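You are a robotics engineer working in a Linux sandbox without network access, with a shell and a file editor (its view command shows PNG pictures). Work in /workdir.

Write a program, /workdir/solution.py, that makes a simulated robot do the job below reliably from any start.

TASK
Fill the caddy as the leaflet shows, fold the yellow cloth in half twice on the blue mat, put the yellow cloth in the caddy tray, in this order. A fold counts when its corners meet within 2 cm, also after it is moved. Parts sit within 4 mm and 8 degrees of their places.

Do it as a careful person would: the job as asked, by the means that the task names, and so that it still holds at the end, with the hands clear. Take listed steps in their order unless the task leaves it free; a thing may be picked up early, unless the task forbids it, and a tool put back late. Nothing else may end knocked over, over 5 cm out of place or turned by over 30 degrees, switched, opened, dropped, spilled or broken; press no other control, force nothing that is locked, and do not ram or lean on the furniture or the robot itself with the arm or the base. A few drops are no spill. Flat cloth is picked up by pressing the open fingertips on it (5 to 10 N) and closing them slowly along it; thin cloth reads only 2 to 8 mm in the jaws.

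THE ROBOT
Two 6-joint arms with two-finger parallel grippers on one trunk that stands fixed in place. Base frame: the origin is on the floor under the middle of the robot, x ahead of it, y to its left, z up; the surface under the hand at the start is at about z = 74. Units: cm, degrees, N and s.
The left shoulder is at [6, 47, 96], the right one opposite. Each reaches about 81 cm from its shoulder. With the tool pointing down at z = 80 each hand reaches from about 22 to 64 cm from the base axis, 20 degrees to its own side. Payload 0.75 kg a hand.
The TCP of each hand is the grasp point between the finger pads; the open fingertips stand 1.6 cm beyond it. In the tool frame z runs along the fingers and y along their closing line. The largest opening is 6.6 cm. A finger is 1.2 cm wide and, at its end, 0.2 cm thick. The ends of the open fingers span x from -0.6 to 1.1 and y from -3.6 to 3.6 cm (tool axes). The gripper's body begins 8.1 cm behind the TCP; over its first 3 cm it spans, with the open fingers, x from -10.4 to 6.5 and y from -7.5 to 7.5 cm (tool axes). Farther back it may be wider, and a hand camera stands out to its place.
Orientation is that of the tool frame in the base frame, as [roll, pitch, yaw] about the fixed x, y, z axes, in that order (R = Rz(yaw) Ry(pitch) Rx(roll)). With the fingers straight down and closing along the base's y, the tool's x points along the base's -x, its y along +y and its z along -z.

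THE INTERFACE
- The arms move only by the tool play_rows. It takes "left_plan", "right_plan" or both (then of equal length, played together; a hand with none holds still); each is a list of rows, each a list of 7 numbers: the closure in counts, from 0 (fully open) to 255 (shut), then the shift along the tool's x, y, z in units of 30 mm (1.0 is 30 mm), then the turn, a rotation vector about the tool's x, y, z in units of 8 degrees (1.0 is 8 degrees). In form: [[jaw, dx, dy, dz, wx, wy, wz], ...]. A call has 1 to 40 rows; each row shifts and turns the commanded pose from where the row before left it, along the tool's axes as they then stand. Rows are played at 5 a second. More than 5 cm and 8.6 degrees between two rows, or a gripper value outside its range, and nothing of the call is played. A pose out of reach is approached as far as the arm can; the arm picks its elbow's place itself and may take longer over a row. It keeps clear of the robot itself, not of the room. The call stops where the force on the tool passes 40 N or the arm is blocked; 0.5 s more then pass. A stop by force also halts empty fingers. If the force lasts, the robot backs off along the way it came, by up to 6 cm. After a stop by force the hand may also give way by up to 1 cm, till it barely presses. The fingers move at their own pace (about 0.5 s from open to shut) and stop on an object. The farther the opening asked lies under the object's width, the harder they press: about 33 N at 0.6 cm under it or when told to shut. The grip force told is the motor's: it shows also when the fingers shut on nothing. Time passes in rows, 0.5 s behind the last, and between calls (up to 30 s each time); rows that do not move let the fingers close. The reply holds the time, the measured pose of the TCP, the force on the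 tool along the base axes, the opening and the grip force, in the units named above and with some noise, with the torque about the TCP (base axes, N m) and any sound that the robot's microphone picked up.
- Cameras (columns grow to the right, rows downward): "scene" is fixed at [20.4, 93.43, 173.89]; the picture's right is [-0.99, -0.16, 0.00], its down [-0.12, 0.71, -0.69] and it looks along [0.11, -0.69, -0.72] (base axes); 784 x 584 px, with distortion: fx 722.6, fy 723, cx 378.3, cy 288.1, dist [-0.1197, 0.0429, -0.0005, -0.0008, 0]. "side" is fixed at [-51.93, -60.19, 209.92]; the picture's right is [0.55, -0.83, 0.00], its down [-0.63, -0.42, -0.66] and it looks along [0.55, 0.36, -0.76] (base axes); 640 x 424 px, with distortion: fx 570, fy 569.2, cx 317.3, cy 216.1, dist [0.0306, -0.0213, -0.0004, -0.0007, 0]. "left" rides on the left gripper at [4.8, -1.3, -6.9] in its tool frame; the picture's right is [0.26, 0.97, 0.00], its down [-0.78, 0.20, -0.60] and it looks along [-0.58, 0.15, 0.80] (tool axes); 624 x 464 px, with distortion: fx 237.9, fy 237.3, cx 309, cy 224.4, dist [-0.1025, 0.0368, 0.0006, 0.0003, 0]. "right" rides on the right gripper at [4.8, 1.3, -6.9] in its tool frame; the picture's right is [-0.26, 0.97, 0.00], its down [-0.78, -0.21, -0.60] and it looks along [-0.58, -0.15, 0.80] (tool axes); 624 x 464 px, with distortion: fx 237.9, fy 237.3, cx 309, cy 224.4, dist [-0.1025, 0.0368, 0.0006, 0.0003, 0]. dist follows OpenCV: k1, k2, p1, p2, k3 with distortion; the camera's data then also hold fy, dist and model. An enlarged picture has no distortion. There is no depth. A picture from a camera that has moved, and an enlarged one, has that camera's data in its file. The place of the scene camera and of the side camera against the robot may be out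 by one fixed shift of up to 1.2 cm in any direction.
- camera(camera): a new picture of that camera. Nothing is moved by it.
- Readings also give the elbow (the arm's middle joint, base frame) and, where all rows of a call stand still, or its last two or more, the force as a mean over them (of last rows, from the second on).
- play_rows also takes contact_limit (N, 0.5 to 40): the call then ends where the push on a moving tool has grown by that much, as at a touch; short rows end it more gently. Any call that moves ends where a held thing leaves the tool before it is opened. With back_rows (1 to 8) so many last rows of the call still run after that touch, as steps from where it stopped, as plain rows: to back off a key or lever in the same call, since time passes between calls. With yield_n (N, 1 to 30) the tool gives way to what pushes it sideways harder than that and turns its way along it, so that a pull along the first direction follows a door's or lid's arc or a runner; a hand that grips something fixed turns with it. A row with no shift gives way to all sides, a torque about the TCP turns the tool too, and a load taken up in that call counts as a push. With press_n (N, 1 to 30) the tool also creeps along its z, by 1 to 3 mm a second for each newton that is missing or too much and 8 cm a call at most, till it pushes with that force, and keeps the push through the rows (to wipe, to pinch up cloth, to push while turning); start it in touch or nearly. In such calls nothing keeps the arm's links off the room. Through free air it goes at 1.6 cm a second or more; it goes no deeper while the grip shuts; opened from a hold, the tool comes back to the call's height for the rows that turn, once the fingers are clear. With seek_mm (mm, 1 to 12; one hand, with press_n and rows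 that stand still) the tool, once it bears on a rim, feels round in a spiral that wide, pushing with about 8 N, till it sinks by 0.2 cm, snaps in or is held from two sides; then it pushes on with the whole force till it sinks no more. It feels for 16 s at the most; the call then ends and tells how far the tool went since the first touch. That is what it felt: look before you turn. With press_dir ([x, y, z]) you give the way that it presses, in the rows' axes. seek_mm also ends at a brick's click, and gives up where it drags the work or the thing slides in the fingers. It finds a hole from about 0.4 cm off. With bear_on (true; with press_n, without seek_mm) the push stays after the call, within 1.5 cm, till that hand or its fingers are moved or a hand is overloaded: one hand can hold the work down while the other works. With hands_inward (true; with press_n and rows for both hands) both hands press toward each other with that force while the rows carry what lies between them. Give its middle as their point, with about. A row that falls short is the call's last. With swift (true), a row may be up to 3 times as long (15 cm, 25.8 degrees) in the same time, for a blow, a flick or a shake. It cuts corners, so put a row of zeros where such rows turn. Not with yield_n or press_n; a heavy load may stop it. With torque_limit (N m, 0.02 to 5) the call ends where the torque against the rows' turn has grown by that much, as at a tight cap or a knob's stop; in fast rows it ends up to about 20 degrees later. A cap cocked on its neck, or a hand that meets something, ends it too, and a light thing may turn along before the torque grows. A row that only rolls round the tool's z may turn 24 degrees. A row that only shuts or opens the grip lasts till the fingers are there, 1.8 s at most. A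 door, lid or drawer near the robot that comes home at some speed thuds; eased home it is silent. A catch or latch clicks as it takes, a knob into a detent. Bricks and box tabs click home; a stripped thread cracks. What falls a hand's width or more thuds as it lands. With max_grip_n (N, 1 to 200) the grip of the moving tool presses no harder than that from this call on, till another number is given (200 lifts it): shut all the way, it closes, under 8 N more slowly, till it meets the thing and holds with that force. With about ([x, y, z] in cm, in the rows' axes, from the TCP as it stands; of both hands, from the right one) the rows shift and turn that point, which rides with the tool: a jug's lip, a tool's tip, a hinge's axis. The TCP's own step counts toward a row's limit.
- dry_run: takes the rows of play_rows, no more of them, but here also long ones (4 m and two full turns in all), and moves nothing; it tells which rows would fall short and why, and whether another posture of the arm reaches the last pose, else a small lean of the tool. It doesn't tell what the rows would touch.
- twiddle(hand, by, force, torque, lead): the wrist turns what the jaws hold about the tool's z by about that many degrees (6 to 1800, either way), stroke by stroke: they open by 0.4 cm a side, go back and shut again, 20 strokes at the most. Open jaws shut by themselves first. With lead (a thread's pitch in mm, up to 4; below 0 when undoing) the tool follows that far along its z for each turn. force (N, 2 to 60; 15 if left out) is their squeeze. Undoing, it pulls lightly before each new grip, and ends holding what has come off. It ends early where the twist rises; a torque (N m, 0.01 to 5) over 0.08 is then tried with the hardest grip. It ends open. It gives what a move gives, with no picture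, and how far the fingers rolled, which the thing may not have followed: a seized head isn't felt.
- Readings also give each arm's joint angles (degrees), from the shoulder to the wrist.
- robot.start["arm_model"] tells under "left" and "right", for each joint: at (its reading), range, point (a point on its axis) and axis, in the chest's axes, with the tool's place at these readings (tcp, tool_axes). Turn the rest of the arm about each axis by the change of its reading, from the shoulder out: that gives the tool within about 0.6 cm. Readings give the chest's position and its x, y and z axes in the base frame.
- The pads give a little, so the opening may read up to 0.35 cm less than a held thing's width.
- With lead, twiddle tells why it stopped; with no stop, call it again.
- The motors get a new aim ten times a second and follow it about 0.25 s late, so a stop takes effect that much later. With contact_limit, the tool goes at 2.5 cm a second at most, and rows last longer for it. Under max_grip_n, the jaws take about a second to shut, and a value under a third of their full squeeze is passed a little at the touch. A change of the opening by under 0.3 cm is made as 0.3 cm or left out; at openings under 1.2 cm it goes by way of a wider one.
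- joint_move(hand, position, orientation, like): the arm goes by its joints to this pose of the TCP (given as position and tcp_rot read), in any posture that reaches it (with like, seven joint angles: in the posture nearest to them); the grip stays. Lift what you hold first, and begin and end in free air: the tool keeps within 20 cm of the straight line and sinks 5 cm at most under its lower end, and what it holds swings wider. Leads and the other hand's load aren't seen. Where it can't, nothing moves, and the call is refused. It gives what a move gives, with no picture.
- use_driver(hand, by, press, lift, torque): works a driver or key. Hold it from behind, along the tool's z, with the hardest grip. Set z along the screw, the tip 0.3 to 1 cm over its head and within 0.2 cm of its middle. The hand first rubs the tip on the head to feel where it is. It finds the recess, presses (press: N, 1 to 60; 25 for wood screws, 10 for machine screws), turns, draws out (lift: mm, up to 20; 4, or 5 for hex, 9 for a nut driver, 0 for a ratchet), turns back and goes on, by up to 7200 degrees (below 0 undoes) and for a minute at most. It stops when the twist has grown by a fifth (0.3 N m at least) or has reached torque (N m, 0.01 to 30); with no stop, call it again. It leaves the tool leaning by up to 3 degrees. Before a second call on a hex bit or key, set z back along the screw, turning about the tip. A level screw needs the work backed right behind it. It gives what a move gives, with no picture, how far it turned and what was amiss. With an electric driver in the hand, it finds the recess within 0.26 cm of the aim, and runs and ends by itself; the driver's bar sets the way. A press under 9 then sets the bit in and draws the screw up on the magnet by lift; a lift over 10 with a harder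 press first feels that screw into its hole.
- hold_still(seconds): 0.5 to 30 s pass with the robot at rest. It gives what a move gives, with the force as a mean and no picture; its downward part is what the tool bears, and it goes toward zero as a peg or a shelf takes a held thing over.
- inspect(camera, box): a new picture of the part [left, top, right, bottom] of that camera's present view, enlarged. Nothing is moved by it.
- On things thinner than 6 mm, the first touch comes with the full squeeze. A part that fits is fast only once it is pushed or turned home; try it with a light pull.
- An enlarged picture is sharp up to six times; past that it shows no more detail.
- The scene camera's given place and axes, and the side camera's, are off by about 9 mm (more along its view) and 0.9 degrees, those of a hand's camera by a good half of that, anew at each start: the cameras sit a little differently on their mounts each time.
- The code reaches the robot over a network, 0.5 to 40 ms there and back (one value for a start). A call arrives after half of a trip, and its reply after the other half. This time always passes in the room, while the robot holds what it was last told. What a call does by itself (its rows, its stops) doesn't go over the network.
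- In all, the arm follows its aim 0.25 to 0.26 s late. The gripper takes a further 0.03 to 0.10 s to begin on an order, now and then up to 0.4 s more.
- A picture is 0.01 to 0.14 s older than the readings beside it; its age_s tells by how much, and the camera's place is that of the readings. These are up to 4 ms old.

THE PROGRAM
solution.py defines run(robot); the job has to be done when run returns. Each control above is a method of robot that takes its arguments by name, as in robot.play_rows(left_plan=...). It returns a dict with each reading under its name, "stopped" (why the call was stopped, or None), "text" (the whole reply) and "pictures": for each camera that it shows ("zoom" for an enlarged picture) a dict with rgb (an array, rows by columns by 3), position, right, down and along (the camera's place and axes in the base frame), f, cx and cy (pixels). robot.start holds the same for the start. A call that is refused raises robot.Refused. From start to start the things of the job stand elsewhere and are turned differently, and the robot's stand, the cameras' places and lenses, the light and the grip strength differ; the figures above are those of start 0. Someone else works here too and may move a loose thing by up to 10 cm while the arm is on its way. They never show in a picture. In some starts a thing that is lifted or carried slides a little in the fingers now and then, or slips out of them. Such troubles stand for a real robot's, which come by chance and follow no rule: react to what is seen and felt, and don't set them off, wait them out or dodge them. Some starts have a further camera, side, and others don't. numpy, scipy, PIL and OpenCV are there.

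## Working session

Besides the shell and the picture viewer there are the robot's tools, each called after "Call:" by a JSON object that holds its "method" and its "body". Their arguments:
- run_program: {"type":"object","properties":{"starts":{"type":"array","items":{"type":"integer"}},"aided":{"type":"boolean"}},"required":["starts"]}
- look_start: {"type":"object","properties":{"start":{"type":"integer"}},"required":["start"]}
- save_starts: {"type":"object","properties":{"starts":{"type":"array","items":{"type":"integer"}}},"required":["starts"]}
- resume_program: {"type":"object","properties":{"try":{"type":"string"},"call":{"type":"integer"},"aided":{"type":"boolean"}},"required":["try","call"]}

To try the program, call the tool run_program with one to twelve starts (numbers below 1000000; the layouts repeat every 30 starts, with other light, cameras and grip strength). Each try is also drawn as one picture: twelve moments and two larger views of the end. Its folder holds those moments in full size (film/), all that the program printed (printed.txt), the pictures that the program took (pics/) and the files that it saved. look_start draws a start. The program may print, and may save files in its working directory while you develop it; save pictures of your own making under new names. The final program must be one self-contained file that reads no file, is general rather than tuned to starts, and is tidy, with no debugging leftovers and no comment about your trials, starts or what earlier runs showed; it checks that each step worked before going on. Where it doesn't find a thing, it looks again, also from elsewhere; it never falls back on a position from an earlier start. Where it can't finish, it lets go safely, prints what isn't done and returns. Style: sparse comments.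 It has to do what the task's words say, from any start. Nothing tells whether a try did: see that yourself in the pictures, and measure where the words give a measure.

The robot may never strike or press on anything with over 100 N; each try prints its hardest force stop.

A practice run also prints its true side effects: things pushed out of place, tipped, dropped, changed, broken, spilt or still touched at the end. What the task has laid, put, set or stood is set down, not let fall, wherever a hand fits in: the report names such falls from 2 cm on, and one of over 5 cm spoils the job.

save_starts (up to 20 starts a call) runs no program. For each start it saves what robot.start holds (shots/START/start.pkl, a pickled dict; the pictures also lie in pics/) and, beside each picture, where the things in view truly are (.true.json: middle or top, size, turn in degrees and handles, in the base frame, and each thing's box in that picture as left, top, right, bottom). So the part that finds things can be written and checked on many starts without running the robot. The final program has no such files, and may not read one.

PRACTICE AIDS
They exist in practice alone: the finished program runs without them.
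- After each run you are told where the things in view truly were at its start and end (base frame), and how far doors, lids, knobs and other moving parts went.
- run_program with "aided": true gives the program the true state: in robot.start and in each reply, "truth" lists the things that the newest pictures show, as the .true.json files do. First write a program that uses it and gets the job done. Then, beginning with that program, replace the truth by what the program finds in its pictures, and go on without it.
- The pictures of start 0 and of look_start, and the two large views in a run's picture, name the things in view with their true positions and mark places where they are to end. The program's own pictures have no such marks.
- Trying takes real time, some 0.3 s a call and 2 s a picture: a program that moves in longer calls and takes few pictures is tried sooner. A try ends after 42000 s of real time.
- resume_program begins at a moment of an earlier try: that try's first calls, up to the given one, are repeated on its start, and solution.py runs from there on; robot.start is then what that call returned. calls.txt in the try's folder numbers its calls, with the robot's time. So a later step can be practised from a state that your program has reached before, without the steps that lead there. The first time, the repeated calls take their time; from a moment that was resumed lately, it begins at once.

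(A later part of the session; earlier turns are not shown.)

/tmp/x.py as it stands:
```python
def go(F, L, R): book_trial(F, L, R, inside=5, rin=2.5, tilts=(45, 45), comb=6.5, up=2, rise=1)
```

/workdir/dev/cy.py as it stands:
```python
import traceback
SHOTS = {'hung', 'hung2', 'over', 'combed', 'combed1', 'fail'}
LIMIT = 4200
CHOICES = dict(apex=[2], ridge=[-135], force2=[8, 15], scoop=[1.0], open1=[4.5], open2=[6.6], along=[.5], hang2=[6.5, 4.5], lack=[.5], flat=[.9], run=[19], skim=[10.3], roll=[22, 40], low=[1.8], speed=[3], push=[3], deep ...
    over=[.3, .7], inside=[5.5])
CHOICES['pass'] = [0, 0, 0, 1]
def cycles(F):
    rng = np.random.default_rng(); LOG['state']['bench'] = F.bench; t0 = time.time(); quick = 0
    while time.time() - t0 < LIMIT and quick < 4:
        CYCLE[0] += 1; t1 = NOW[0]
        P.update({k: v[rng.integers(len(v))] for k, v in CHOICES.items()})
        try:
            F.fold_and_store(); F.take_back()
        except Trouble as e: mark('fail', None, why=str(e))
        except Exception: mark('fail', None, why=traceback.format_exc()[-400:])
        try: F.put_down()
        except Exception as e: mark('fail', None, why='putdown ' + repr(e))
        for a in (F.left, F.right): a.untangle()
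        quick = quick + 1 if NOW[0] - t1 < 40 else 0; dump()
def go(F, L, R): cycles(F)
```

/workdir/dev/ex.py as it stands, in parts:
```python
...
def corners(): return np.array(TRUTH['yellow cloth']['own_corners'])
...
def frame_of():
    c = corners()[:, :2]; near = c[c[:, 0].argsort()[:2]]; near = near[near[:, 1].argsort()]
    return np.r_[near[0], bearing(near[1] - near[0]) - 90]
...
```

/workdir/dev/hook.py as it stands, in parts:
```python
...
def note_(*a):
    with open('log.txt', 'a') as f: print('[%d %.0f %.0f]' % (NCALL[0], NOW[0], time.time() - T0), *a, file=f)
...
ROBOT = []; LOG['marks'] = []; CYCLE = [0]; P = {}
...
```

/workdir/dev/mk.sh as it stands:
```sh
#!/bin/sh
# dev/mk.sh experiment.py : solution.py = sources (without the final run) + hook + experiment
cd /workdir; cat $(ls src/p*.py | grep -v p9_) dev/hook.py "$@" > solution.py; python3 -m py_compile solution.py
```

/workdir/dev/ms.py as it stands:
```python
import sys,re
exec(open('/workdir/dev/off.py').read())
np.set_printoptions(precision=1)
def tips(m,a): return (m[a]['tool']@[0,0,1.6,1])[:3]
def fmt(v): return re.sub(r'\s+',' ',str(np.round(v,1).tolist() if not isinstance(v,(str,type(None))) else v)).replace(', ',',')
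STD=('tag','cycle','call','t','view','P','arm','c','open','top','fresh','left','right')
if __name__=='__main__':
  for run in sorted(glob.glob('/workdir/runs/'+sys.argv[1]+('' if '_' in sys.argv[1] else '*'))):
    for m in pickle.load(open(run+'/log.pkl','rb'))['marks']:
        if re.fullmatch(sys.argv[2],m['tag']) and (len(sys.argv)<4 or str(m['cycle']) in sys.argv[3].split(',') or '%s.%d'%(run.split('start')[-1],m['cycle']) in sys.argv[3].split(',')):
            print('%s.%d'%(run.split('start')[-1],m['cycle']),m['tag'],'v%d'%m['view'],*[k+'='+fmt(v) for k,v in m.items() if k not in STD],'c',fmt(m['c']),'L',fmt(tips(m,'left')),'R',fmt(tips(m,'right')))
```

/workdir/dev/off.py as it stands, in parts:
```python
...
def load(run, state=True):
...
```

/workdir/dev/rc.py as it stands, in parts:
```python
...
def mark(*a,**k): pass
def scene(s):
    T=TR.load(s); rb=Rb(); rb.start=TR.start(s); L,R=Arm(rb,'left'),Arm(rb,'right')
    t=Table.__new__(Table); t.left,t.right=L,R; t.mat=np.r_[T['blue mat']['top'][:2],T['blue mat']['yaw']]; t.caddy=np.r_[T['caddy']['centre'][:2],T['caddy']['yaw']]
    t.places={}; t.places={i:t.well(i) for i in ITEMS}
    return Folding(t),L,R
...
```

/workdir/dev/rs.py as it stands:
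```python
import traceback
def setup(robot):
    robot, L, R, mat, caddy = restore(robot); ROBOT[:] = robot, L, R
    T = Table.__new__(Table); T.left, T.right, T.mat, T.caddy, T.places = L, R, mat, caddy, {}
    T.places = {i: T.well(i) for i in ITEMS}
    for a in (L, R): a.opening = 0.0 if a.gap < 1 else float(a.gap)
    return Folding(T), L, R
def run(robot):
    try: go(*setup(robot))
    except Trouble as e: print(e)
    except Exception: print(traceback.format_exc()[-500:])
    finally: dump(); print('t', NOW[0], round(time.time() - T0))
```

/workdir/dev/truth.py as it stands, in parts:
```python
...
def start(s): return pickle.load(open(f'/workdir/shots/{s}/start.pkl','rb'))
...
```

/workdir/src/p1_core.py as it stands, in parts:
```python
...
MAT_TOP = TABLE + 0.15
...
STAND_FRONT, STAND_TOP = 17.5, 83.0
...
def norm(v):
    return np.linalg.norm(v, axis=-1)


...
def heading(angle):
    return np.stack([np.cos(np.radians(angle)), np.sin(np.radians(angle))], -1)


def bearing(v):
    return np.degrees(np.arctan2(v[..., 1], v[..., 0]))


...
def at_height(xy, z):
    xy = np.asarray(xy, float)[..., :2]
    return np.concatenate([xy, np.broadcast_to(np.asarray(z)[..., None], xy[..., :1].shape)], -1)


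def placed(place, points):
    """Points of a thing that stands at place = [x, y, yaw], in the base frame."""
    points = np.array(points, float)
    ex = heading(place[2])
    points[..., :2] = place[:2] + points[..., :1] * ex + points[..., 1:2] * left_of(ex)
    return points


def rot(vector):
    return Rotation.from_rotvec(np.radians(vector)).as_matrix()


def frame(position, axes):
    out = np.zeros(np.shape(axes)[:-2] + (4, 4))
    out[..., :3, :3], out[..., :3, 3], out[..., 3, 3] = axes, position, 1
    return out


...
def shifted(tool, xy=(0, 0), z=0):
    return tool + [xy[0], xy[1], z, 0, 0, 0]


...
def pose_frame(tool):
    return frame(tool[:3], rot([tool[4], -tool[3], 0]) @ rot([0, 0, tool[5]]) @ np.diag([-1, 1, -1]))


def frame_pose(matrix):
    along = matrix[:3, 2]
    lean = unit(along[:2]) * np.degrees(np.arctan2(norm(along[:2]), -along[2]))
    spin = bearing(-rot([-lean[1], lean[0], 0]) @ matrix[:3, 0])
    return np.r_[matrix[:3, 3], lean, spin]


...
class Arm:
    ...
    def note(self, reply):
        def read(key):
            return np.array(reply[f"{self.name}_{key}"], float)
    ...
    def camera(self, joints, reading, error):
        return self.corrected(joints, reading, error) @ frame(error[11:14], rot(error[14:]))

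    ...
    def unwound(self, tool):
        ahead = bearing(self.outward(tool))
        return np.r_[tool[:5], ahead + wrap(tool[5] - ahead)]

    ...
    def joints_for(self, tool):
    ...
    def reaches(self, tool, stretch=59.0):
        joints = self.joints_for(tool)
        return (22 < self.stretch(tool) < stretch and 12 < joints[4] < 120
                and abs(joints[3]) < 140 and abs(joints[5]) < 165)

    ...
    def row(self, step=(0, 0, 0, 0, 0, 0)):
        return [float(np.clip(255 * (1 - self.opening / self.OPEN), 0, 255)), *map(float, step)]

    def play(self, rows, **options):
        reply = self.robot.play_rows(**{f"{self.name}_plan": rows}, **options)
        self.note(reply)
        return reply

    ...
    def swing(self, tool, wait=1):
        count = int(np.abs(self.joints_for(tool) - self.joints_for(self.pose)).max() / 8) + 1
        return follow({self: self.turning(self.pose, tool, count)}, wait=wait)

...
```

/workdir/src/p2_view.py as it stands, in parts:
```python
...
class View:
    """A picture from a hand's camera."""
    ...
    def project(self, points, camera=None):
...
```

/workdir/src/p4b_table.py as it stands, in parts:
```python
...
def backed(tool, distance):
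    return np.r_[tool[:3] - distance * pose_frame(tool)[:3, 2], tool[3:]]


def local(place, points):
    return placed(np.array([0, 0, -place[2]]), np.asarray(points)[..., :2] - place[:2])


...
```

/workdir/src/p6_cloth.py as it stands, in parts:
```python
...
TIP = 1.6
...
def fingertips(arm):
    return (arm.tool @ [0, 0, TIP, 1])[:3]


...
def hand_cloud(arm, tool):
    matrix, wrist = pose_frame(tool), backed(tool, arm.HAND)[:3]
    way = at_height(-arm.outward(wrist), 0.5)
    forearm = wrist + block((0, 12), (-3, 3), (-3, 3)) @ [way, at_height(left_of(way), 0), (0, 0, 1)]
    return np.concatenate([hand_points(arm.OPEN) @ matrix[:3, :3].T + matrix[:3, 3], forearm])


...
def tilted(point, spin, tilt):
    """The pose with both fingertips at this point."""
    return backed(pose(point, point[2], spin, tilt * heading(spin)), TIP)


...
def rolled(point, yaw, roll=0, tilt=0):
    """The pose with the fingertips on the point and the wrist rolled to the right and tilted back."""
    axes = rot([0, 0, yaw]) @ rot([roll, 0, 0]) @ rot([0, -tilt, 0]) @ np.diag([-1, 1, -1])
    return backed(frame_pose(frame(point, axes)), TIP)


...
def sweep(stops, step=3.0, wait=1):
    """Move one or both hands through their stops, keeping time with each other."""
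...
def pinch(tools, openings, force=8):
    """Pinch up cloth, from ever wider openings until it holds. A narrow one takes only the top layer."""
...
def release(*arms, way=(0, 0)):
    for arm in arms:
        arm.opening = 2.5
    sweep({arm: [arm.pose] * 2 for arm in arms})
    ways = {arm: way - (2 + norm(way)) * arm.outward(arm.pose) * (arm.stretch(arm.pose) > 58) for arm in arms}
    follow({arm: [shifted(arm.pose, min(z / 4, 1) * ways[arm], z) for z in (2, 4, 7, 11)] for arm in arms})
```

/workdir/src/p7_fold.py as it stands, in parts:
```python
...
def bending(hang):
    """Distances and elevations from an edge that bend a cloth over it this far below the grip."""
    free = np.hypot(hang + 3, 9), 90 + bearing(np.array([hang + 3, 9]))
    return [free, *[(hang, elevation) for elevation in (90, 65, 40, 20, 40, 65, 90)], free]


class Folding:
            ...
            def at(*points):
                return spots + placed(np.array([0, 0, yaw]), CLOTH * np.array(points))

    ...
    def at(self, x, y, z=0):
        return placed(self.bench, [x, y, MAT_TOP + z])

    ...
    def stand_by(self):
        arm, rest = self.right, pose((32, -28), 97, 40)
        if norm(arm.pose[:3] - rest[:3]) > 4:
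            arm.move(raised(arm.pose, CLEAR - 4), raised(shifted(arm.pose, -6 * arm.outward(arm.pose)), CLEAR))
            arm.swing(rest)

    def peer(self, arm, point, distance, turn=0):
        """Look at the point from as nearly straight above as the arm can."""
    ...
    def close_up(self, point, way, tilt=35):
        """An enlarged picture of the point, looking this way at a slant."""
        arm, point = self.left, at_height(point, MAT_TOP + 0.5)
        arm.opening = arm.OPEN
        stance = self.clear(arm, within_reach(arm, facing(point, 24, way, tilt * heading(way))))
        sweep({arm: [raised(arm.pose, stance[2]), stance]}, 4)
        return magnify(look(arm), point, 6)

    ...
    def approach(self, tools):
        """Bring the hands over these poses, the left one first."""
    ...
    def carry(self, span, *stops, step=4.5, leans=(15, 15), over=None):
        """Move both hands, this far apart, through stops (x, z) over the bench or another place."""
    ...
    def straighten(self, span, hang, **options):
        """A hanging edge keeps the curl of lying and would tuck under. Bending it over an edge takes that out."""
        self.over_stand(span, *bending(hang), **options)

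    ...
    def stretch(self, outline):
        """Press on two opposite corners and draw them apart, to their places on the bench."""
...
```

View /workdir/view/a.png

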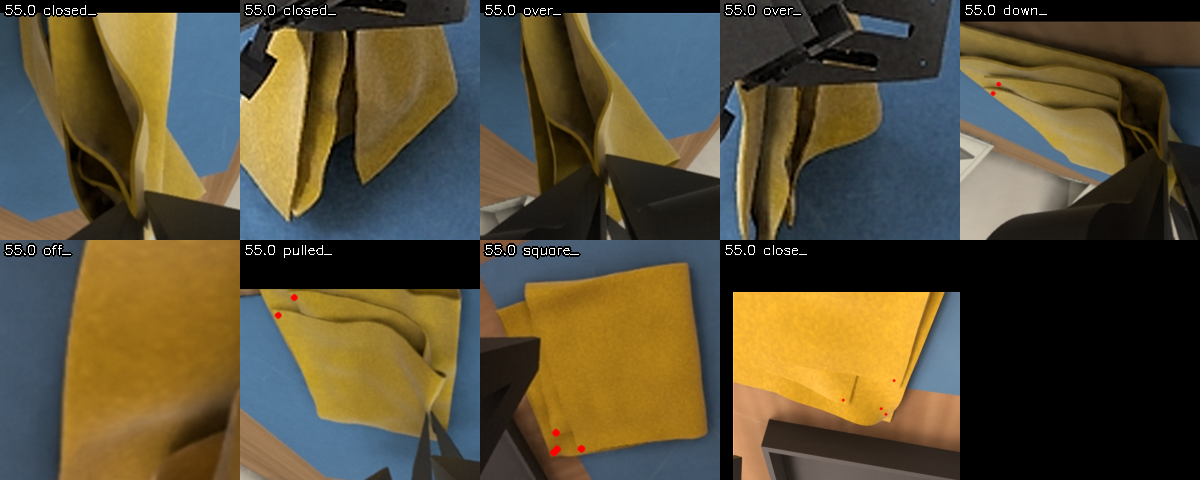

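View /workdir/runs/078_start55/film.png

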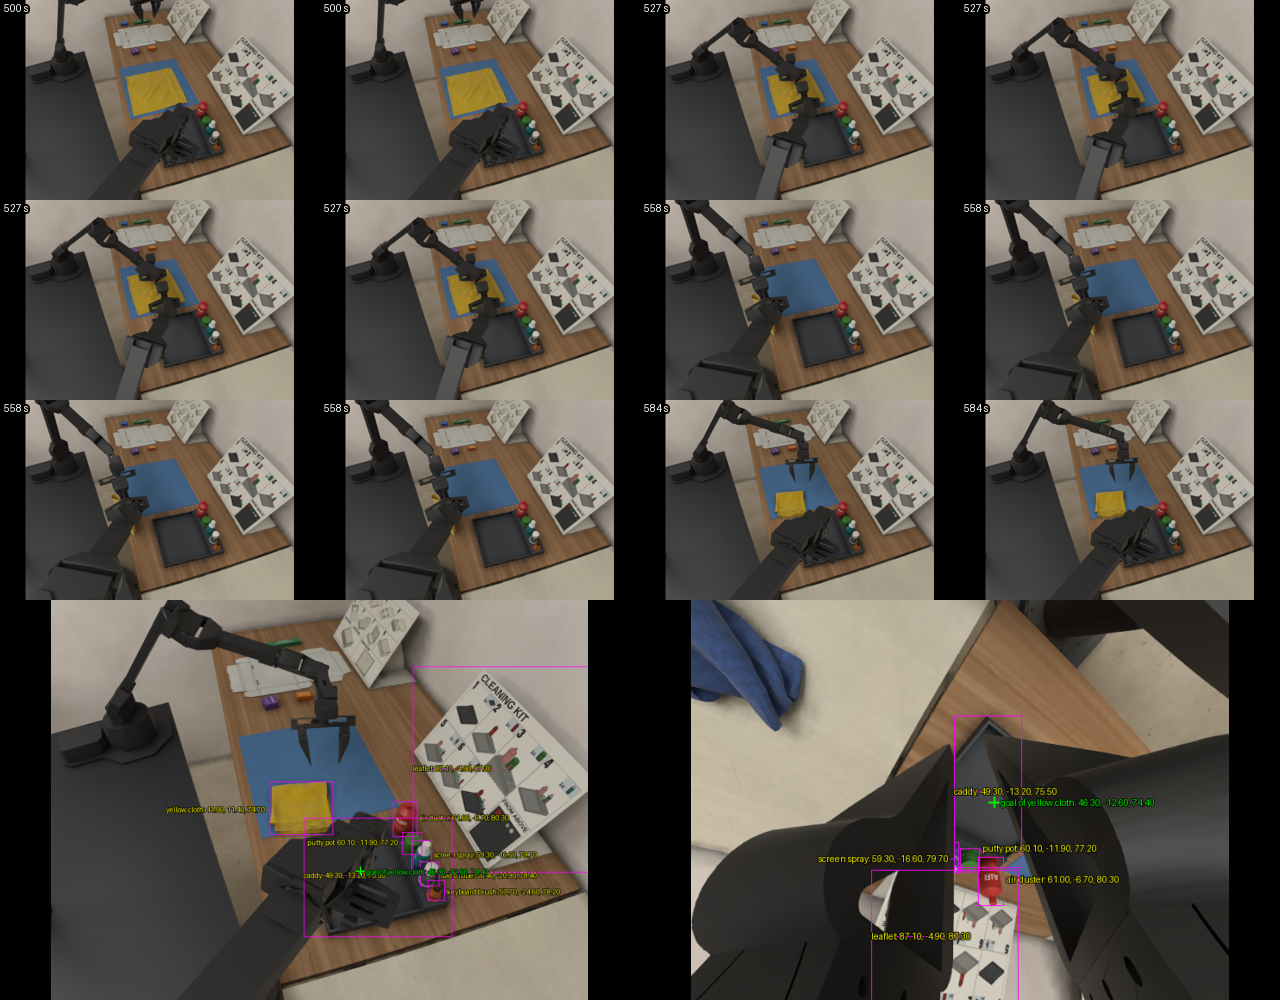

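```bash
cd /workdir
cat dev/rc.py; cat src/p4b_table.py src/p2_view.py; cat dev/st55.py | cut -c1-400; python3 - <<'E'
import pickle,numpy as np
s=pickle.load(open('/workdir/shots/0/start.pkl','rb'))
for n in ('left','right'): print([j['range'] for j in s['arm_model'][n]['joints']] if 'joints' in s['arm_model'][n] else s['arm_model'][n].keys())
E
python3 dev/ms.py 078 '(over|down|off|pulled)_' | sed 's/ c \[.*\]\] / /'
```

```text
exec(open('/workdir/dev/off.py').read())
exec(open('/workdir/dev/cy.py').read()); P={k:v[0] for k,v in CHOICES.items()}
def mark(*a,**k): pass
def scene(s):
    T=TR.load(s); rb=Rb(); rb.start=TR.start(s); L,R=Arm(rb,'left'),Arm(rb,'right')
    t=Table.__new__(Table); t.left,t.right=L,R; t.mat=np.r_[T['blue mat']['top'][:2],T['blue mat']['yaw']]; t.caddy=np.r_[T['caddy']['centre'][:2],T['caddy']['yaw']]
    t.places={}; t.places={i:t.well(i) for i in ITEMS}
    return Folding(t),L,R
def tilt(f):
    try: return '%2.0f'%norm(list(f().values())[0][3:5])
    except Trouble: return 'XX'
if __name__=='__main__':
  for s in range(30):
    F,L,R=scene(s); at=lambda x,y:F.at(x,y)[:2]; o=''
    for d in ((0,0),(3,0),(-3,0),(0,3)):
        o+=' '+tilt(lambda:F.both_reaching(*[([p+d[0]*F.ahead+d[1]*F.across,p],bearing(a.outward(p))-a.side*np.arange(0,61,10)) for a,p in ((R,at(2.7,2.7)),(L,at(26.8,26.8)))]))
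    o+=' f1 '+tilt(lambda:F.both_reaching(([at(14.75,3)],[F.yaw+90]),([at(14.75,26.5)],[F.yaw-90])))
    o+=' p '+tilt(lambda:{0:F.reaching(L,[at(14.75,5.5)],[F.yaw-90],20)})+str(next(((sh,t) for sh in range(12) for t in range(40,61,5) if R.reaches(tilted(F.at(14.75,2.8-sh,4),F.yaw+90,t),59)),None))
    t=rolled(F.at(7.5,14.75),F.yaw); o+=' f2 %.0f'%L.stretch(t)
    try: o+=' lay %s'%np.round(local(F.bench,F.choose_lay(F.yaw)))
    except Trouble: o+=' lay XX'
    print(s,F.bench.round(),'off %.1f'%outside(F.table.mat,MAT_SIZE,np.array([at(x,y) for x in (0,CLOTH) for y in (0,CLOTH)])).max(),o)


# ---------------------------------------------------------------- room for the hands

def block(*spans):
    ticks = [np.linspace(low, high, int((high - low) / 1.7) + 2) for low, high in spans]
    return np.stack(np.meshgrid(*ticks), -1).reshape(-1, 3)


HAND_BODY = np.concatenate([block((-1.9, 2.4), (-7.5, 7.5), (-9.8, -7)), block((3, 6.7), (-2.4, 2.4), (-9.3, -7)),
                            block((-3.6, 2.5), (-3, 3), (-22, -10)), block((-10.6, -4), (-2.4, 2.4), (-14, -9.7))])


def hand_points(opening):
    fingers = [(x * min(0.6 + 0.42 * d, 2.8), side * (opening / 2 + y * np.clip(0.55 * d - 0.2, 0.2, 2.5)), 1.6 - d)
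               for d in np.arange(0, 8.5, 0.9) for x in (-1, 0, 1) for y in (0, 1) for side in (-1, 1)]
    return np.concatenate([fingers, HAND_BODY])


def backed(tool, distance):
    return np.r_[tool[:3] - distance * pose_frame(tool)[:3, 2], tool[3:]]


def local(place, points):
    return placed(np.array([0, 0, -place[2]]), np.asarray(points)[..., :2] - place[:2])


def outside(place, size, points):
    """How far the points lie outside a rectangle; negative inside it."""
    return (np.abs(local(place, points)) - size / 2).max(-1)


class Table:
    """Where things stand, and how much room they leave a hand."""

    def __init__(self, survey):
        self.left, self.right = survey.arms
        self.mat, self.caddy, self.places = survey.mat, survey.caddy, {}
        for item in ITEMS:
            spots = self.ground(self.caddy, 42)
            sure, place = find_standing(survey.views, item, spots[spots[:, 2] == TABLE])
            if sure > 0.35:
                self.places[item] = place

    def well(self, item):
        return Place(placed(self.caddy, [item.well, WELL_ROW, FLOOR]), UP)

    def move_caddy(self, caddy):
        seated = [item for item, place in self.places.items() if norm(place.foot - self.well(item).foot) < 0.1]
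        self.caddy = caddy
        self.places.update({item: self.well(item) for item in seated})

    def ground(self, near, span):
        """Spots on the table and in the tray."""
        spots = grid(near, span, 0.4).reshape(-1, 2)
        within = outside(self.caddy, CADDY_SIZE, spots) < 0
        free = ~within | (local(self.caddy, spots)[:, 1] < WELL_ROW - 3)
        return at_height(spots, np.where(within, FLOOR, TABLE))[free & (spots[:, 0] > STAND_FRONT) | ~free.any()]

    def room(self, arm, tool, hand, item=None):
        """Least distance from these points of the hand, and from the forearm, to all but the item."""
        matrix = pose_frame(tool)
        wrist = backed(tool, arm.HAND)[:3]
        forearm = wrist - at_height(np.outer(range(0, 25, 3), arm.outward(wrist)), 4)
        points = np.concatenate([hand @ matrix[:3, :3].T + matrix[:3, 3], forearm])
        xy, z = points[:, :2], points[:, 2]
        back, off = local(self.caddy, xy)[:, 1], outside(self.caddy, CADDY_SIZE, xy)
        top = np.where(norm(points - tool[:3]) > 6, z - TABLE, np.inf)
        stand = np.maximum(xy[:, 0] - STAND_FRONT - 1, z - STAND_TOP)
        leaflet = np.maximum(19 + 0.5 * (z - TABLE) - back, z - 101)
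        walls = np.maximum(np.abs(off + 0.25) - 0.25, z - WALL_TOP)
        wells = np.max([off, WELL_ROW - 3 - back, z - RIM], 0) + 0.7
        items = []
        for other, (foot, axis) in self.places.items():
            aside, along = norm(np.cross(points - foot, axis)), (points - foot) @ axis
            items += [np.max([aside - width / 2, along - height, -along], 0) for width, height
                      in ((other.width, other.shoulder), (other.cap_width, other.height)) if other is not item]
        return np.min([top, stand, leaflet, walls, wells, *items])

# ---------------------------------------------------------------- pictures

def sample(image, pixels):
    flat = np.asarray(pixels, np.float32).reshape(-1, 2)
    padded = np.resize(flat, (len(flat) // 1024 + 1, 1024, 2))
    values = cv2.remap(np.asarray(image, np.float32), padded, None, cv2.INTER_LINEAR)
    values = values.reshape((-1,) + image.shape[2:])[:len(flat)]
    return values.reshape(np.shape(pixels)[:-1] + image.shape[2:])


def disc(radius):
    y, x = np.mgrid[-int(radius):int(radius) + 1, -int(radius):int(radius) + 1]
    return (np.hypot(x, y) <= radius).astype(np.uint8)


def grid(centre, half, cell):
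    ticks = np.arange(-round(half / cell), round(half / cell) + 1) * cell
    return np.stack(np.meshgrid(centre[0] + ticks, centre[1] + ticks), -1)


class View:
    """A picture from a hand's camera."""

    def __init__(self, arm, picture):
        self.arm, self.joints = arm, arm.joints
        axes = Rotation.from_matrix(np.transpose([picture[k] for k in ("right", "down", "along")]))
        self.reading = frame(picture["position"], axes.as_matrix())
        self.focal = np.array([picture["f"], picture.get("fy", picture["f"])])
        self.centre = np.array([picture["cx"], picture["cy"]])
        self.dist = np.array(picture.get("dist", np.zeros(5)), float)
        self.raw = cv2.GaussianBlur(np.asarray(picture["rgb"], np.float32), (0, 0), 0.7)
        self.size = np.array(self.raw.shape[1::-1])
        self.masks = {}

    @property
    def rgb(self):
        return self.raw * self.arm.balance

    @property
    def frame(self):
        return self.arm.camera(self.joints, self.reading, self.arm.error)

    def project(self, points, camera=None):
        camera = self.frame if camera is None else camera
        local = (points - camera[:3, 3]) @ camera[:3, :3]
        x, y = np.moveaxis(np.clip(local[..., :2] / np.maximum(local[..., 2:], 0.01), -4, 4), -1, 0)
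        k1, k2, p1, p2 = self.dist[:4]
        r = x * x + y * y
        gain = 1 + k1 * r + k2 * r * r + 2 * (p1 * y + p2 * x)
        return np.stack([x * gain + p2 * r, y * gain + p1 * r], -1) * self.focal + self.centre

    def rays(self, pixels):
        """Undistorted directions in the camera's axes, with z = 1."""
        seen = (np.asarray(pixels, float) - self.centre) / self.focal
        rays = at_height(seen, 1.0)
        for _ in range(12):
            rays[..., :2] += 0.8 * (seen - (self.project(rays, np.eye(4)) - self.centre) / self.focal)
        return rays

    def on_level(self, pixels, z):
        camera = self.frame
        rays = self.rays(pixels) @ camera[:3, :3].T
        return (camera[:3, 3] + rays * (z - camera[2, 3]) / rays[..., 2:])[..., :2]

    def shows(self, pixels, margin=2):
        return ((pixels >= margin) & (pixels <= self.size - 1 - margin)).all(-1)

    def mask(self, colour):
        if self.masks.get(colour, (None,))[0] is not self.arm.balance:
            self.masks[colour] = self.arm.balance, self.classify(colour)
        return self.masks[colour][1]

    def classify(self, colour):
        r, g, b = np.moveaxis(np.log(self.rgb + 8), -1, 0)
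        red, blue, light = r - g, b - g, self.rgb.max(-1)
        grey = (np.abs(red - 0.08) < 0.25) & (np.abs(blue + 0.03) < 0.27)
        return {
            "blue": lambda: (blue - red > 0.4) & (red < -0.15) & (blue > 0.12),
            "wood": lambda: (red + 0.45 * blue > 0.08) & (red < 0.6) & (blue < -0.1),
            "straw": lambda: (red + 0.42 * blue < 0.06) & (np.abs(red - 0.25) < 0.25) & (blue < -0.24),
            "yellow": lambda: self.mask("straw") & ((light > 150) | (blue < -0.6)),
            "red": lambda: (red > 0.6) & (blue > -0.35),
            "green": lambda: (red < -0.12) & (blue < -0.3),
            "teal": lambda: (red < -0.35) & (np.abs(blue) < 0.25),
            "orange": lambda: (red > 0.42) & (blue < -0.48),
            "white": lambda: grey & (light > 150),
            "dark": lambda: grey & (light < 125),
        }[colour]()

    def tint(self, colour):
        return self.rgb @ np.float32({
            "red": (1, -0.5, -0.5), "green": (-0.6, 1.3, -0.7), "teal": (-1, 0.5, 0.5),
            "white": (0.2, 0.2, 0.2), "orange": (0.8, 0, -0.8)}[colour])


def look(arm):
    return View(arm, arm.robot.camera(camera=arm.name)["pictures"][arm.name])


def magnify(view, point, radius):
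    """An enlarged picture of what lies within the radius of the point."""
    half = radius * view.focal[0] / norm(point - view.frame[:3, 3])
    centre = np.clip(view.project(point), half, view.size - half)
    box = [int(edge) for edge in (*(centre - half), *(centre + half))]
    return View(view.arm, view.arm.robot.inspect(camera=view.arm.name, box=box)["pictures"]["zoom"])


def facing(point, distance, spin, lean=(0, 0)):
    """The pose from which the hand's camera sees the point clear of the fingers."""
    tool = pose(point, point[2], spin, lean)
    tool[:3] -= pose_frame(tool)[:3, :3] @ [4.8 - 0.2 * distance, 0, distance - 6.9]
    return tool

STATE = {'L': np.array([-0.083, -0.1617, 0.4626, -1.0204, -1.7145, -0.3931, 0.0826, -0.0693, 0.0889, -0.1553, -0.0672, -0.2, 0.5085, 0.9793, 0.0966, 0.1856, 0.2633]), 'R': np.array([0.6908, 0.0364, 0.2527, -3.4082, -0.0204, -2.4372, -0.0975, 0.0818, -0.1285, -0.1942, -0.3681, -0.5609, 0.5305, 0.5796, -0.4199, 0.0251, 0.0638]), 'mat': np.array([50.6111, 23.0029, -98.4799]), 'caddy': np.array([50.39
def restore(robot):
    robot = Spy(robot); L, R = Arm(robot, 'left'), Arm(robot, 'right'); LOG['state'] = STATE
    L.error, R.error = STATE['L'], STATE['R']; L.balance, R.balance = np.float32(STATE['bal'])
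    return robot, L, R, STATE['mat'], STATE.get('caddy_end', STATE['caddy'])
dict_keys(['at', 'range', 'point', 'axis', 'slides', 'tcp', 'tool_axes'])
dict_keys(['at', 'range', 'point', 'axis', 'slides', 'tcp', 'tool_axes'])
55.0 over_ v11 L [52.4,9.8,91.9] R [51.1,6.9,89.9]
55.0 over_ v13 L [52.4,9.8,91.9] R [51.1,6.9,89.9]
55.0 down_ v14 L [36.3,11.6,78.6] R [35.8,8.3,76.4]
55.0 off_ v15 L [36.3,11.6,78.6] R [32.2,3.8,87.5]
55.0 pulled_ v16 L [36.1,11.7,78.4] R [32.2,3.8,87.5]
```

```bash
cd /workdir && cat > /tmp/a.py <<'E'
__name__='x'
exec(open('/workdir/dev/rc.py').read())
s=pickle.load(open('/workdir/shots/0/start.pkl','rb'))
print(s['arm_model']['right']['range'])
rows=[]
for s in range(30):
    T=TR.load(s); m=np.r_[T['blue mat']['top'][:2],T['blue mat']['yaw']]
    c=placed(m,[20,-18.5]); rows.append((norm(c-[6,-47]),s,m,c))
for d,s,m,c in sorted(rows,key=first): print(s,m.round().astype(int)+[0,0,90],c.round().astype(int),'R%.0f L%.0f'%(d,norm(c-[6,47])),end=' | ')
D=load('078*'); 
for i in (11,14,15,16):
    a=D['arms']['left']; a.note(D['views'][i]['reply']); print(a.joints, a.force)
E
python3 /tmp/a.py
```

```text
[[-175.0, 175.0], [-104.0, 70.0], [0.0, 0.0], [2.0, 178.0], [-175.0, 175.0], [-105.0, 126.0], [-175.0, 175.0]]
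20 [46  4  4] [ 29 -18] R37 L69 | 23 [40 13 10] [ 25 -10] R41 L60 | 13 [41 15 10] [26 -8] R43 L59 | 7 [43 18 13] [29 -6] R47 L58 | 14 [38 21 11] [24 -2] R49 L52 | 29 [35 23 13] [22  0] R49 L50 | 5 [49 17 12] [35 -6] R50 L61 | 1 [48 18 14] [35 -6] R50 L60 | 15 [42 21  5] [25  0] R50 L51 | 3 [48 20  3] [31 -1] R52 L54 | 2 [42 21 -4] [22  3] R52 L47 | 19 [49 20 13] [36 -4] R52 L59 | 0 [ 50  18 -10] [29  1] R53 L51 | 17 [43 24  8] [27  2] R53 L50 | 27 [40 26  8] [24  4] R54 L47 | 24 [40 25  1] [22  4] R54 L45 | 16 [51 19 -7] [30  1] R54 L52 | 18 [43 25  5] [26  3] R54 L48 | 12 [49 23 13] [35  0] R55 L56 | 9 [46 23 -8] [25  6] R56 L45 | 6 [39 30 14] [26  6] R57 L46 | 26 [ 52  20 -13] [29  5] R57 L48 | 22 [ 50  21 -12] [28  6] R57 L47 | 25 [50 24 -8] [29  6] R58 L47 | 21 [42 31  3] [25 10] R60 L42 | 11 [56 25 -5] [36  7] R61 L50 | 4 [41 38  8] [25 15] R65 L37 | 10 [48 34 -4] [28 16] R67 L38 | 28 [ 59  29 -11] [37 13] R68 L46 | 8 [ 46  36 -10] [25 20] R70 L33 | [-24.3  42.2  61.8 -45.7  71.2  89.1] [-15.    6.4  -1. ]
[ -35.2   29.4  123.6 -109.2   35.8  175.5] [ 1.5 -1.   3.3]
[ -35.2   29.4  123.7 -109.2   35.8  175.5] [ 2.4 -0.6  3.7]
[ -35.3   29.4  124.  -109.2   35.8  175.7] [1.2 0.1 1.7]
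```

```bash
cd /workdir && cat > dev/lf0.py <<'E'
def by_corner(arm, point, yaw, pitch, splay=45, low=45):
    axes = rot([0, 0, yaw]) @ rot([0, pitch, 0]) @ rot([0, 0, -splay * arm.side]) @ rot([0, low * (1 - pitch / 90), 0])
    return backed(frame_pose(frame(point, axes[:, [1, 2, 0]])), TIP)
E
cat > /tmp/a.py <<'E'
__name__='x'
exec(open('/workdir/dev/rc.py').read()); exec(open('/workdir/dev/lf0.py').read())
F,L,R=scene(25)
for name,p,yaw,pitch in (('lying',(34,10,75),10,0),('rise',(38,10,88),10,45),('hang',(36,10,104),10,90),('hang75',(36,10,104),10,70),('comb',(17,-6,103),0,90),('comb70',(17,-6,103),0,70),('comb20',(0,-6,90),0,20),('comb y-20',(17,-20,103),0,70),('comb20 y-20',(0,-20,90),0,20)):
    print(name,*[(a.joints_for(t).round(),round(a.stretch(t))) for a,t in ((R,by_corner(R,np.array(p,float),yaw,pitch)),(L,by_corner(L,np.array(p,float)+[0,11,0],yaw,pitch)))])
for sp in (45,35,30):
  for pitch in (0,45,90):
    print(sp,pitch,[round(KDTree(hand_cloud(R,by_corner(R,np.array([34,10,80.]),0,pitch,sp))).query(hand_cloud(L,by_corner(L,np.array([34,10+d,80.-dz]),0,pitch,sp)))[0].min(),1) for d,dz in ((11,0),(8,0),(5,3),(4,3))])
E
python3 /tmp/a.py
```

```text
lying (array([ 67.,  50.,  84., -76.,   8., 174.]), 49) (array([-48.,  27., 145., 165.,  37., -87.]), 24)
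rise (array([54., 41., 70., 35., 35., 85.]), 53) (array([-27.,   4., 133., -75.,  25., 145.]), 30)
hang (array([ 52.,  39.,  45.,  35.,  67., 127.]), 58) (array([-22., -11., 115., -45.,  58.,  77.]), 38)
hang75 (array([ 54.,  35.,  50.,  31.,  62., 114.]), 57) (array([-24., -13., 117., -42.,  52.,  88.]), 37)
comb (array([ 67., -13., 119.,  29.,  35., 139.]), 36) (array([-68., -11., 117., -28.,  34.,  40.]), 36)
comb70 (array([ 70., -14., 119.,  18.,  32., 136.]), 36) (array([-71., -12., 118., -18.,  32.,  43.]), 36)
comb20 (array([ 115.,    5.,  125.,  -60.,   40., -148.]), 33) (array([-115.,    7.,  123.,   60.,   40.,  -31.]), 34)
comb y-20 (array([ 52., -39., 138.,  31.,  46., 115.]), 27) (array([-77.,  13.,  88.,  -8.,  35.,  30.]), 48)
comb20 y-20 (array([ 133.,  -15.,  148.,  -58.,   50., -135.]), 22) (array([-107.,   27.,   91.,   49.,   42.,  -11.]), 47)
45 0 [np.float64(6.4), np.float64(3.4), np.float64(1.2), np.float64(0.4)]
45 45 [np.float64(8.3), np.float64(5.3), np.float64(2.9), np.float64(1.9)]
45 90 [np.float64(10.2), np.float64(7.2), np.float64(5.0), np.float64(4.1)]
35 0 [np.float64(4.6), np.float64(2.6), np.float64(0.5), np.float64(0.1)]
35 45 [np.float64(7.7), np.float64(5.2), np.float64(1.5), np.float64(0.8)]
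35 90 [np.float64(9.4), np.float64(6.9), np.float64(2.7), np.float64(1.9)]
30 0 [np.float64(3.1), np.float64(1.5), np.float64(0.3), np.float64(0.3)]
30 45 [np.float64(5.8), np.float64(3.3), np.float64(0.6), np.float64(0.3)]
30 90 [np.float64(7.3), np.float64(4.7), np.float64(0.6), np.float64(0.5)]
```

```bash
cd /workdir && cat > dev/lf.py <<'E'
ORD = []
def tell(tag, arm, yaw=None):
    mark(tag + '_', arm); c = corners()[ORD[0]]; t = fingertips(ROBOT[2])
    print(tag.ljust(7), '%.2f %.2f z%.1f %.1f' % (ROBOT[2].gap, ROBOT[1].gap, t[2] - 74.15, fingertips(ROBOT[1])[2] - 74.15), *[k + str(v.round(1).tolist()).replace(' ', '') for k, v in zip('xyz', (*local(np.r_[t[:2], ORD[1]], c).T, c[:, 2] - 74.3))],
          'pairs %.1f %.1f max %.1f' % (norm(c[0] - c[1]), norm(c[2] - c[3]), norm(c[:, None] - c).max()))
def scene(tag, cam='scene', r=100):
    v = View(ROBOT[1], ROBOT[0].camera(camera=cam)['pictures'][cam]); p = v.project((fingertips(ROBOT[2]) + corners().mean(0)) / 2 + [0, 4, 0], v.reading)
    ROBOT[0].inspect(camera=cam, box=[int(x) for x in (*(p - r), *(p + r))]); mark(tag + '_', None)
def by_corner(arm, point, yaw, pitch, splay, low):
    axes = rot([0, 0, yaw]) @ rot([0, pitch, 0]) @ rot([0, 0, -splay * arm.side]) @ rot([0, low * (1 - pitch / 90), 0])
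    return backed(frame_pose(frame(point, axes[:, [1, 2, 0]] * [arm.side, arm.side, 1])), TIP)
def under(xy, z, yaw, opening, roll=42, tilt=12):
    lower = rolled(at_height(xy, MAT_TOP + z), yaw, roll, tilt)
    return np.r_[(pose_frame(lower) @ [0, opening / 2, 0, 1])[:3], lower[3:]]
def drape(F, L, R, bias=.3, rin=2.7):
    P.update({k: v[0] for k, v in CHOICES.items()})
    F.peer(L, F.at(13, 14), 44); fr = frame_of(); c = corners(); l = local(fr, c) - 14.7
    o = [(l @ v).argmax() for v in ((-1, -1), (1, -1), (1, 1), (-1, 1))]; c = c[o, :2]; ORD[:] = o, F.yaw
    ends = (c[[0, 3]] + c[[1, 2]]) / 2; way = bearing(ends[1] - ends[0]); ends += bias * heading(way - 90)
    tools = {R: tilted(at_height(ends[0] + rin * heading(way), MAT_TOP), way, 45), L: tilted(at_height(ends[1] - 3 * heading(way), MAT_TOP), way - 180, 25)}
    F.approach(tools); pinch(tools, [4.5])
    sweep({a: [shifted(a.pose, z=13)] for a in (R, L)}, 2); span = norm(fingertips(L) - fingertips(R))
    F.straighten(span, 7.5, leans=(45, 25))
    F.carry(span, (-7, 16), (-4, 13), (2, 10), (9, 4.5), (13, 2), (16, 1.5), step=3, leans=(45, 25))
    release(L, way=3 * F.ahead); tell('strip', R)
def trace_trial(F, L, R, gap=2.0, z=.8, deeper=0, run=11):
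    yaw = F.yaw; p = fingertips(R)[:2]
    F.peer(L, at_height(p, 74) + [-6, 12, 0], 26, -60)
    sweep({R: [under(p, 1.5, yaw, 0)]}); tell('rolled', L)
    R.opening = gap; sweep({R: [under(p, z, yaw, gap)]}, .5); tell('opened', L)
    sweep({R: [under(p - run / 2 * F.ahead + deeper * F.across, z, yaw, gap)]}, .8); tell('half', L); mark('half_', R)
    sweep({R: [under(p - run * F.ahead + deeper * F.across, z, yaw, gap)]}, .8); tell('traced', L); mark('traced_', R)
    rows = []
    for R.opening in np.linspace(gap, 0, 4)[1:]: rows.append(R.row((0, -gap / 2 / 9, 0, 0, 0, 0)))
    R.play(rows + [R.row()] * 2); tell('shut', R)
def lay_fold(F, L, R, psi=0, splay=(17, 65), low=(45, 70)):
    yaw = F.yaw; p = fingertips(R)[:2]; q = p + 11.7 * F.ahead
    tools = {L: tilted(at_height(q, MAT_TOP), yaw - 90, -10)}; F.approach(tools); pinch(tools, [4.5, 5]); tell('creased', L)
    span = norm(fingertips(L) - fingertips(R)) - 1; arms = R, L
    def hang(place, x, z, pitch=90): return [by_corner(a, placed(place, [x, y, MAT_TOP + z]), place[2], pitch, s, l) for a, y, s, l in zip(arms, (0, span), splay, low)]
    def go2(stops, step=3): sweep({R: [s[0] for s in stops], L: [s[1] for s in stops]}, step)
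    place = np.r_[F.at(4, 3)[:2], yaw + psi]; end = hang(place, 0, 32); start = [a.pose for a in arms]; top = backed(end[0], -TIP)[:3]; stops = []
    for k, t in ((.2, 0), (.5, .15), (.8, .45), (1, .75), (1, 1)):
        r = at_height(p, MAT_TOP + 1) * (1 - k) + top * k + [0, 5 * np.sin(np.pi * k), 0]
        stops.append([backed(np.r_[pt, ((1 - t) * s + t * a.unwound(e))[3:]], TIP) for a, s, e, pt in zip(arms, start, end, (r, r + at_height(span * heading(yaw + (90 + psi) * t), 0)))])
    go2(stops); tell('hung', R); scene('hung', 'side')
    go2([hang(place, x, z) for x, z in ((-8, 31), (-4, 27.5), (3, 24), (10, 17), (15, 13))]); tell('laid', R); scene('laid', 'side')
    c = corners()[ORD[0]]; low2 = c[2:, :2].mean(0); held = c[:2].mean(0) - fingertips(R); dy = -held[:2] @ heading(place[2] + 90); dx = held[2]
    place = np.r_[low2 + dy * heading(place[2] + 90), place[2]]
    go2([hang(place, x, z, pitch) for x, z, pitch in ((12, 11.5, 75), (8, 9, 50), (dx + 2, 5, 20), (dx, 1.8, 0))], 2); tell('down', R)
    R.opening = L.opening = 1.5; sweep({a: [a.pose] * 2 for a in arms}); tell('open', R)
    sweep({R: [backed(R.pose, 4), shifted(backed(R.pose, 8), z=6)], L: [shifted(L.pose, 3 * heading(place[2] + 90), 3), shifted(L.pose, 3 * heading(place[2] + 90), 9)]}, 1.5)
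    F.stand_by(); F.peer(L, placed(place, [7, 6, 74]), 26); tell('square', L); F.close_up(corners().mean(0), yaw + 20); mark('close_', None)
E
echo 'def go(F, L, R): drape(F, L, R); trace_trial(F, L, R); lay_fold(F, L, R)' > /tmp/x.py; dev/mk.sh dev/st55.py dev/rs.py dev/cy.py dev/ex.py dev/lf.py /tmp/x.py
```

```text
(no output)
```

Call:
{"method": "resume_program", "body": {"try": "068_start55", "call": 326, "aided": true}}

```text
start 55: the program ran to its end; ended at 571 s after 50 calls; force stops 0; side effects: screen cloth is still touched; picture: runs/079_start55/film.png
truly, at the start (base frame, cm): air duster middle [30.6, -3.7, 79.9], turned -101.0 degrees; putty pot middle [28.4, -20.5, 76.8], turned 137.0 degrees; screen spray middle [32.1, -10.4, 79.3], turned 51.0 degrees; swab tube middle [29.6, 2.0, 78.0], turned 95.0 degrees; keyboard brush middle [26.2, -9.1, 77.8], turned -59.0 degrees; yellow cloth middle [55.0, 25.1, 76.1], its own corners [[43.8, 27.1, 75.4], [48.0, 23.1, 74.3], [58.9, 15.5, 74.3], [61.8, 37.7, 74.4]], 30% lying open; blue mat top [50.3, 23.5, 74.2], turned -98.0 degrees; caddy tray top [47.4, -11.4, 74.4], turned -98.0 degrees; caddy middle [50.3, -11.8, 75.5], turned -98.0 degrees
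truly, at the end (base frame, cm): air duster middle [61.0, -6.7, 80.3], turned -157.0 degrees; putty pot middle [60.1, -11.9, 77.2], turned 99.0 degrees; screen spray middle [59.3, -16.6, 79.7], turned 106.0 degrees; swab tube middle [58.4, -20.9, 78.4], turned 101.0 degrees; keyboard brush middle [57.7, -24.6, 78.2], turned -49.0 degrees; yellow cloth middle [38.8, 20.4, 74.5], its own corners [[44.2, 35.7, 74.5], [24.4, 13.7, 73.3], [23.8, 13.7, 73.3], [43.3, 35.9, 74.8]], 48% lying open; blue mat top [50.3, 23.5, 74.2], turned -98.0 degrees; caddy tray top [46.3, -12.6, 74.4], turned -101.0 degrees; caddy middle [49.3, -13.2, 75.5], turned -101.0 degrees; leaflet middle [87.1, -4.9, 87.3], turned -100.0 degrees
truly, parts that move: white spares box right side turns from 90 (shut) to 0 (open) degrees: 0 at the start, 0 to 0 on the way, 0 at the end; white spares box right front ear turns from 90 (shut) to 0 (open) degrees: -0 at the start, -0 to -0 on the way, -0 at the end; white spares box right back ear turns from 90 (shut) to 0 (open) degrees: 0 at the start, 0 to 0 on the way, 0 at the end; white spares box right lid wing turns from 90 (shut) to 0 (open) degrees: 0 at the start, 0 to 0 on the way, 0 at the end
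strip   0.19 2.53 z3.5 14.2 x[-12.4,-12.0,-11.1,-11.9] y[-2.9,-2.6,27.1,26.8] z[0.6,0.3,0.2,0.5] pairs 0.6 0.9 max 30.0
rolled  0.19 6.59 z1.1 17.2 x[-12.9,-12.7,-10.7,-11.5] y[-2.9,-2.6,27.0,26.7] z[0.5,0.3,0.2,0.5] pairs 0.5 0.9 max 30.0
opened  1.98 6.59 z1.9 17.2 x[-13.0,-12.9,-10.6,-11.4] y[-4.2,-3.8,25.9,25.4] z[0.5,0.3,0.2,0.5] pairs 0.5 0.9 max 30.1
half    1.98 6.59 z1.2 17.2 x[-12.9,-12.6,-3.7,-4.6] y[-1.2,-0.8,27.3,27.1] z[0.5,0.3,0.2,0.5] pairs 0.5 1.0 max 30.0
traced  1.98 6.59 z1.2 17.2 x[-12.5,-12.0,3.6,2.8] y[2.0,2.1,27.3,27.4] z[-0.5,-0.6,0.2,0.5] pairs 0.5 0.9 max 30.0
shut    0.22 6.59 z1.2 17.2 x[-12.5,-11.9,4.2,3.3] y[2.4,2.6,27.3,27.3] z[-1.0,-1.0,0.2,0.5] pairs 0.6 1.0 max 30.0
a hand does not get hold of the cloth
t 571.2 197
```

```bash
cd /workdir && python3 dev/tg.py 079 '.*_' 6
```

```text
8
```

View /workdir/view/a.png

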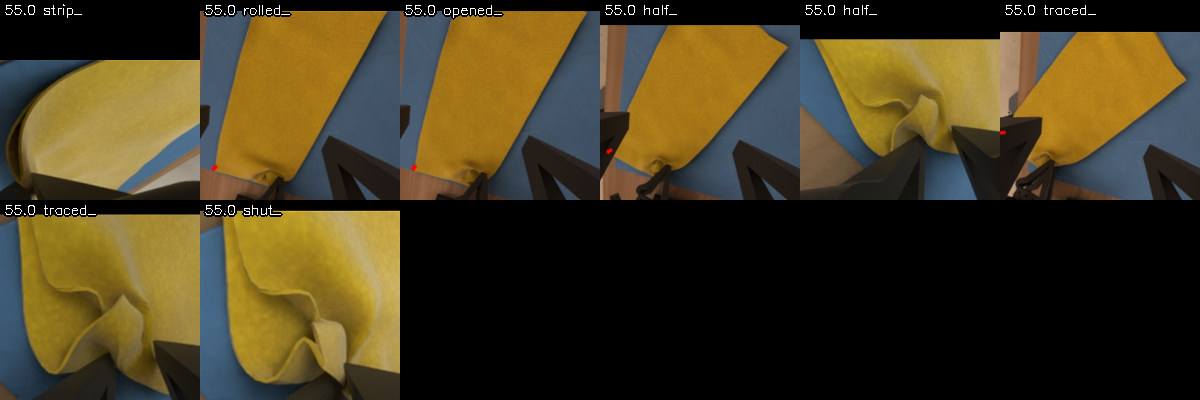

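```bash
cd /workdir && cat > dev/bk.py <<'E'
def book_trial(F, L, R, lays, bias=.3, inside=4.2, tilts=(45, 35), comb=7):
    P.update({k: v[0] for k, v in CHOICES.items()})
    F.peer(L, F.at(13, 14), 44); fr = frame_of(); c = corners(); l = local(fr, c) - 14.7
    o = [(l @ v).argmax() for v in ((-1, -1), (1, -1), (1, 1), (-1, 1))]; c = c[o, :2]; ORD[:] = o, F.yaw
    ends = (c[[0, 3]] + c[[1, 2]]) / 2; way = bearing(ends[1] - ends[0]); yaw = way - 90; ends += bias * heading(yaw)
    tools = {R: tilted(at_height(ends[0] + inside * heading(way), MAT_TOP), way, tilts[0]), L: tilted(at_height(ends[1] - inside * heading(way), MAT_TOP), way, tilts[1])}
    L.swing(shifted(tools[L], 3 * heading(way), 10)); F.approach(tools); pinch(tools, [4.5])
    span = norm(fingertips(L) - fingertips(R)); print('span %.1f' % span)
    def book(p, way, turn=-180, w=1.5, up=0, dy=0, v=10, roll=0):
        k = abs(np.sin(np.radians(turn / 2))); half = span / 2 - w / 2 - .3 * k
        q = p + at_height((half + k * dy) * heading(way) + w * heading(way + turn / 2) + half * heading(way + turn), 0)
        return rolled(p + [0, 0, up], way, roll - k * v, tilts[0]), rolled(q, way + turn, roll * np.cos(np.radians(turn)) - k * v, tilts[1])
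    def go2(stops, step=3):
        for s in stops:
            for a, t in zip((R, L), s):
                if not a.reaches(t, 60): note_('REACH', a.name, a.joints_for(t), a.stretch(t))
        sweep({R: [s[0] for s in stops], L: [s[1] for s in stops]}, step)
    at = lambda x, z: F.at(x, 7, z); way = F.yaw + 90; yaw = F.yaw
    sweep({a: [shifted(a.pose, z=14)] for a in (R, L)}, 2); tell('hung', L)
    edge = lambda y, hang, turn, **k: [book(np.array([STAND_FRONT, y, STAND_TOP]) + d * rot([0, e, 0]) @ [-1, 0, 0], 90, turn, **k) for d, e in bending(hang)]
    go2(edge(-8, 7.5, 0), 4.5)
    go2([book(at(12, 17), way, 0)]); tell('combed', R)
    go2([book(at(12, 17), way, -t) for t in range(10, 181, 10)]); tell('closed', R)
    for n, (comb, k0, k1) in enumerate(lays):
        if n: go2([book(at(x, z), way) for x, z in ((16, 6), (11, 13), (8, 18))])
        if comb: go2(edge(0, comb, -180), 4)
        go2([book(at(-3, 17), way, **k0)]); tell('over', R)
        go2([book(at(x, z), way, **k0) for x, z in ((0, 13), (6, 10), (13, 4.5))] + [book(at(x, z), way, **k1) for x, z in ((17, 2), (20, 1.2))]); tell('down', R)
    R.opening = L.opening = 1.8; sweep({a: [a.pose] * 2 for a in (R, L)})
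    sweep({a: [shifted(a.pose, 3 * F.ahead, 3), shifted(backed(a.pose, 6), 3 * F.ahead, 5)] for a in (R, L)}, 1.5)
    F.stand_by(); F.peer(L, F.at(14, 10), 26); tell('square', L); F.close_up(corners().mean(0), yaw + 20); mark('close_', None)
E
cat > /tmp/x.py <<'E'
def go(F, L, R):
    a = dict(w=1.5); b = dict(w=.8, up=1, roll=20); c = dict(w=.8)
    book_trial(F, L, R, [(7, a, a), (7, c, c), (7, c, b), (0, c, b), (7, dict(w=.8, up=1), b), (7, c, b)])
E
dev/mk.sh dev/st55.py dev/rs.py dev/cy.py dev/ex.py dev/lf.py dev/bk.py /tmp/x.py
```

```text
(no output)
```

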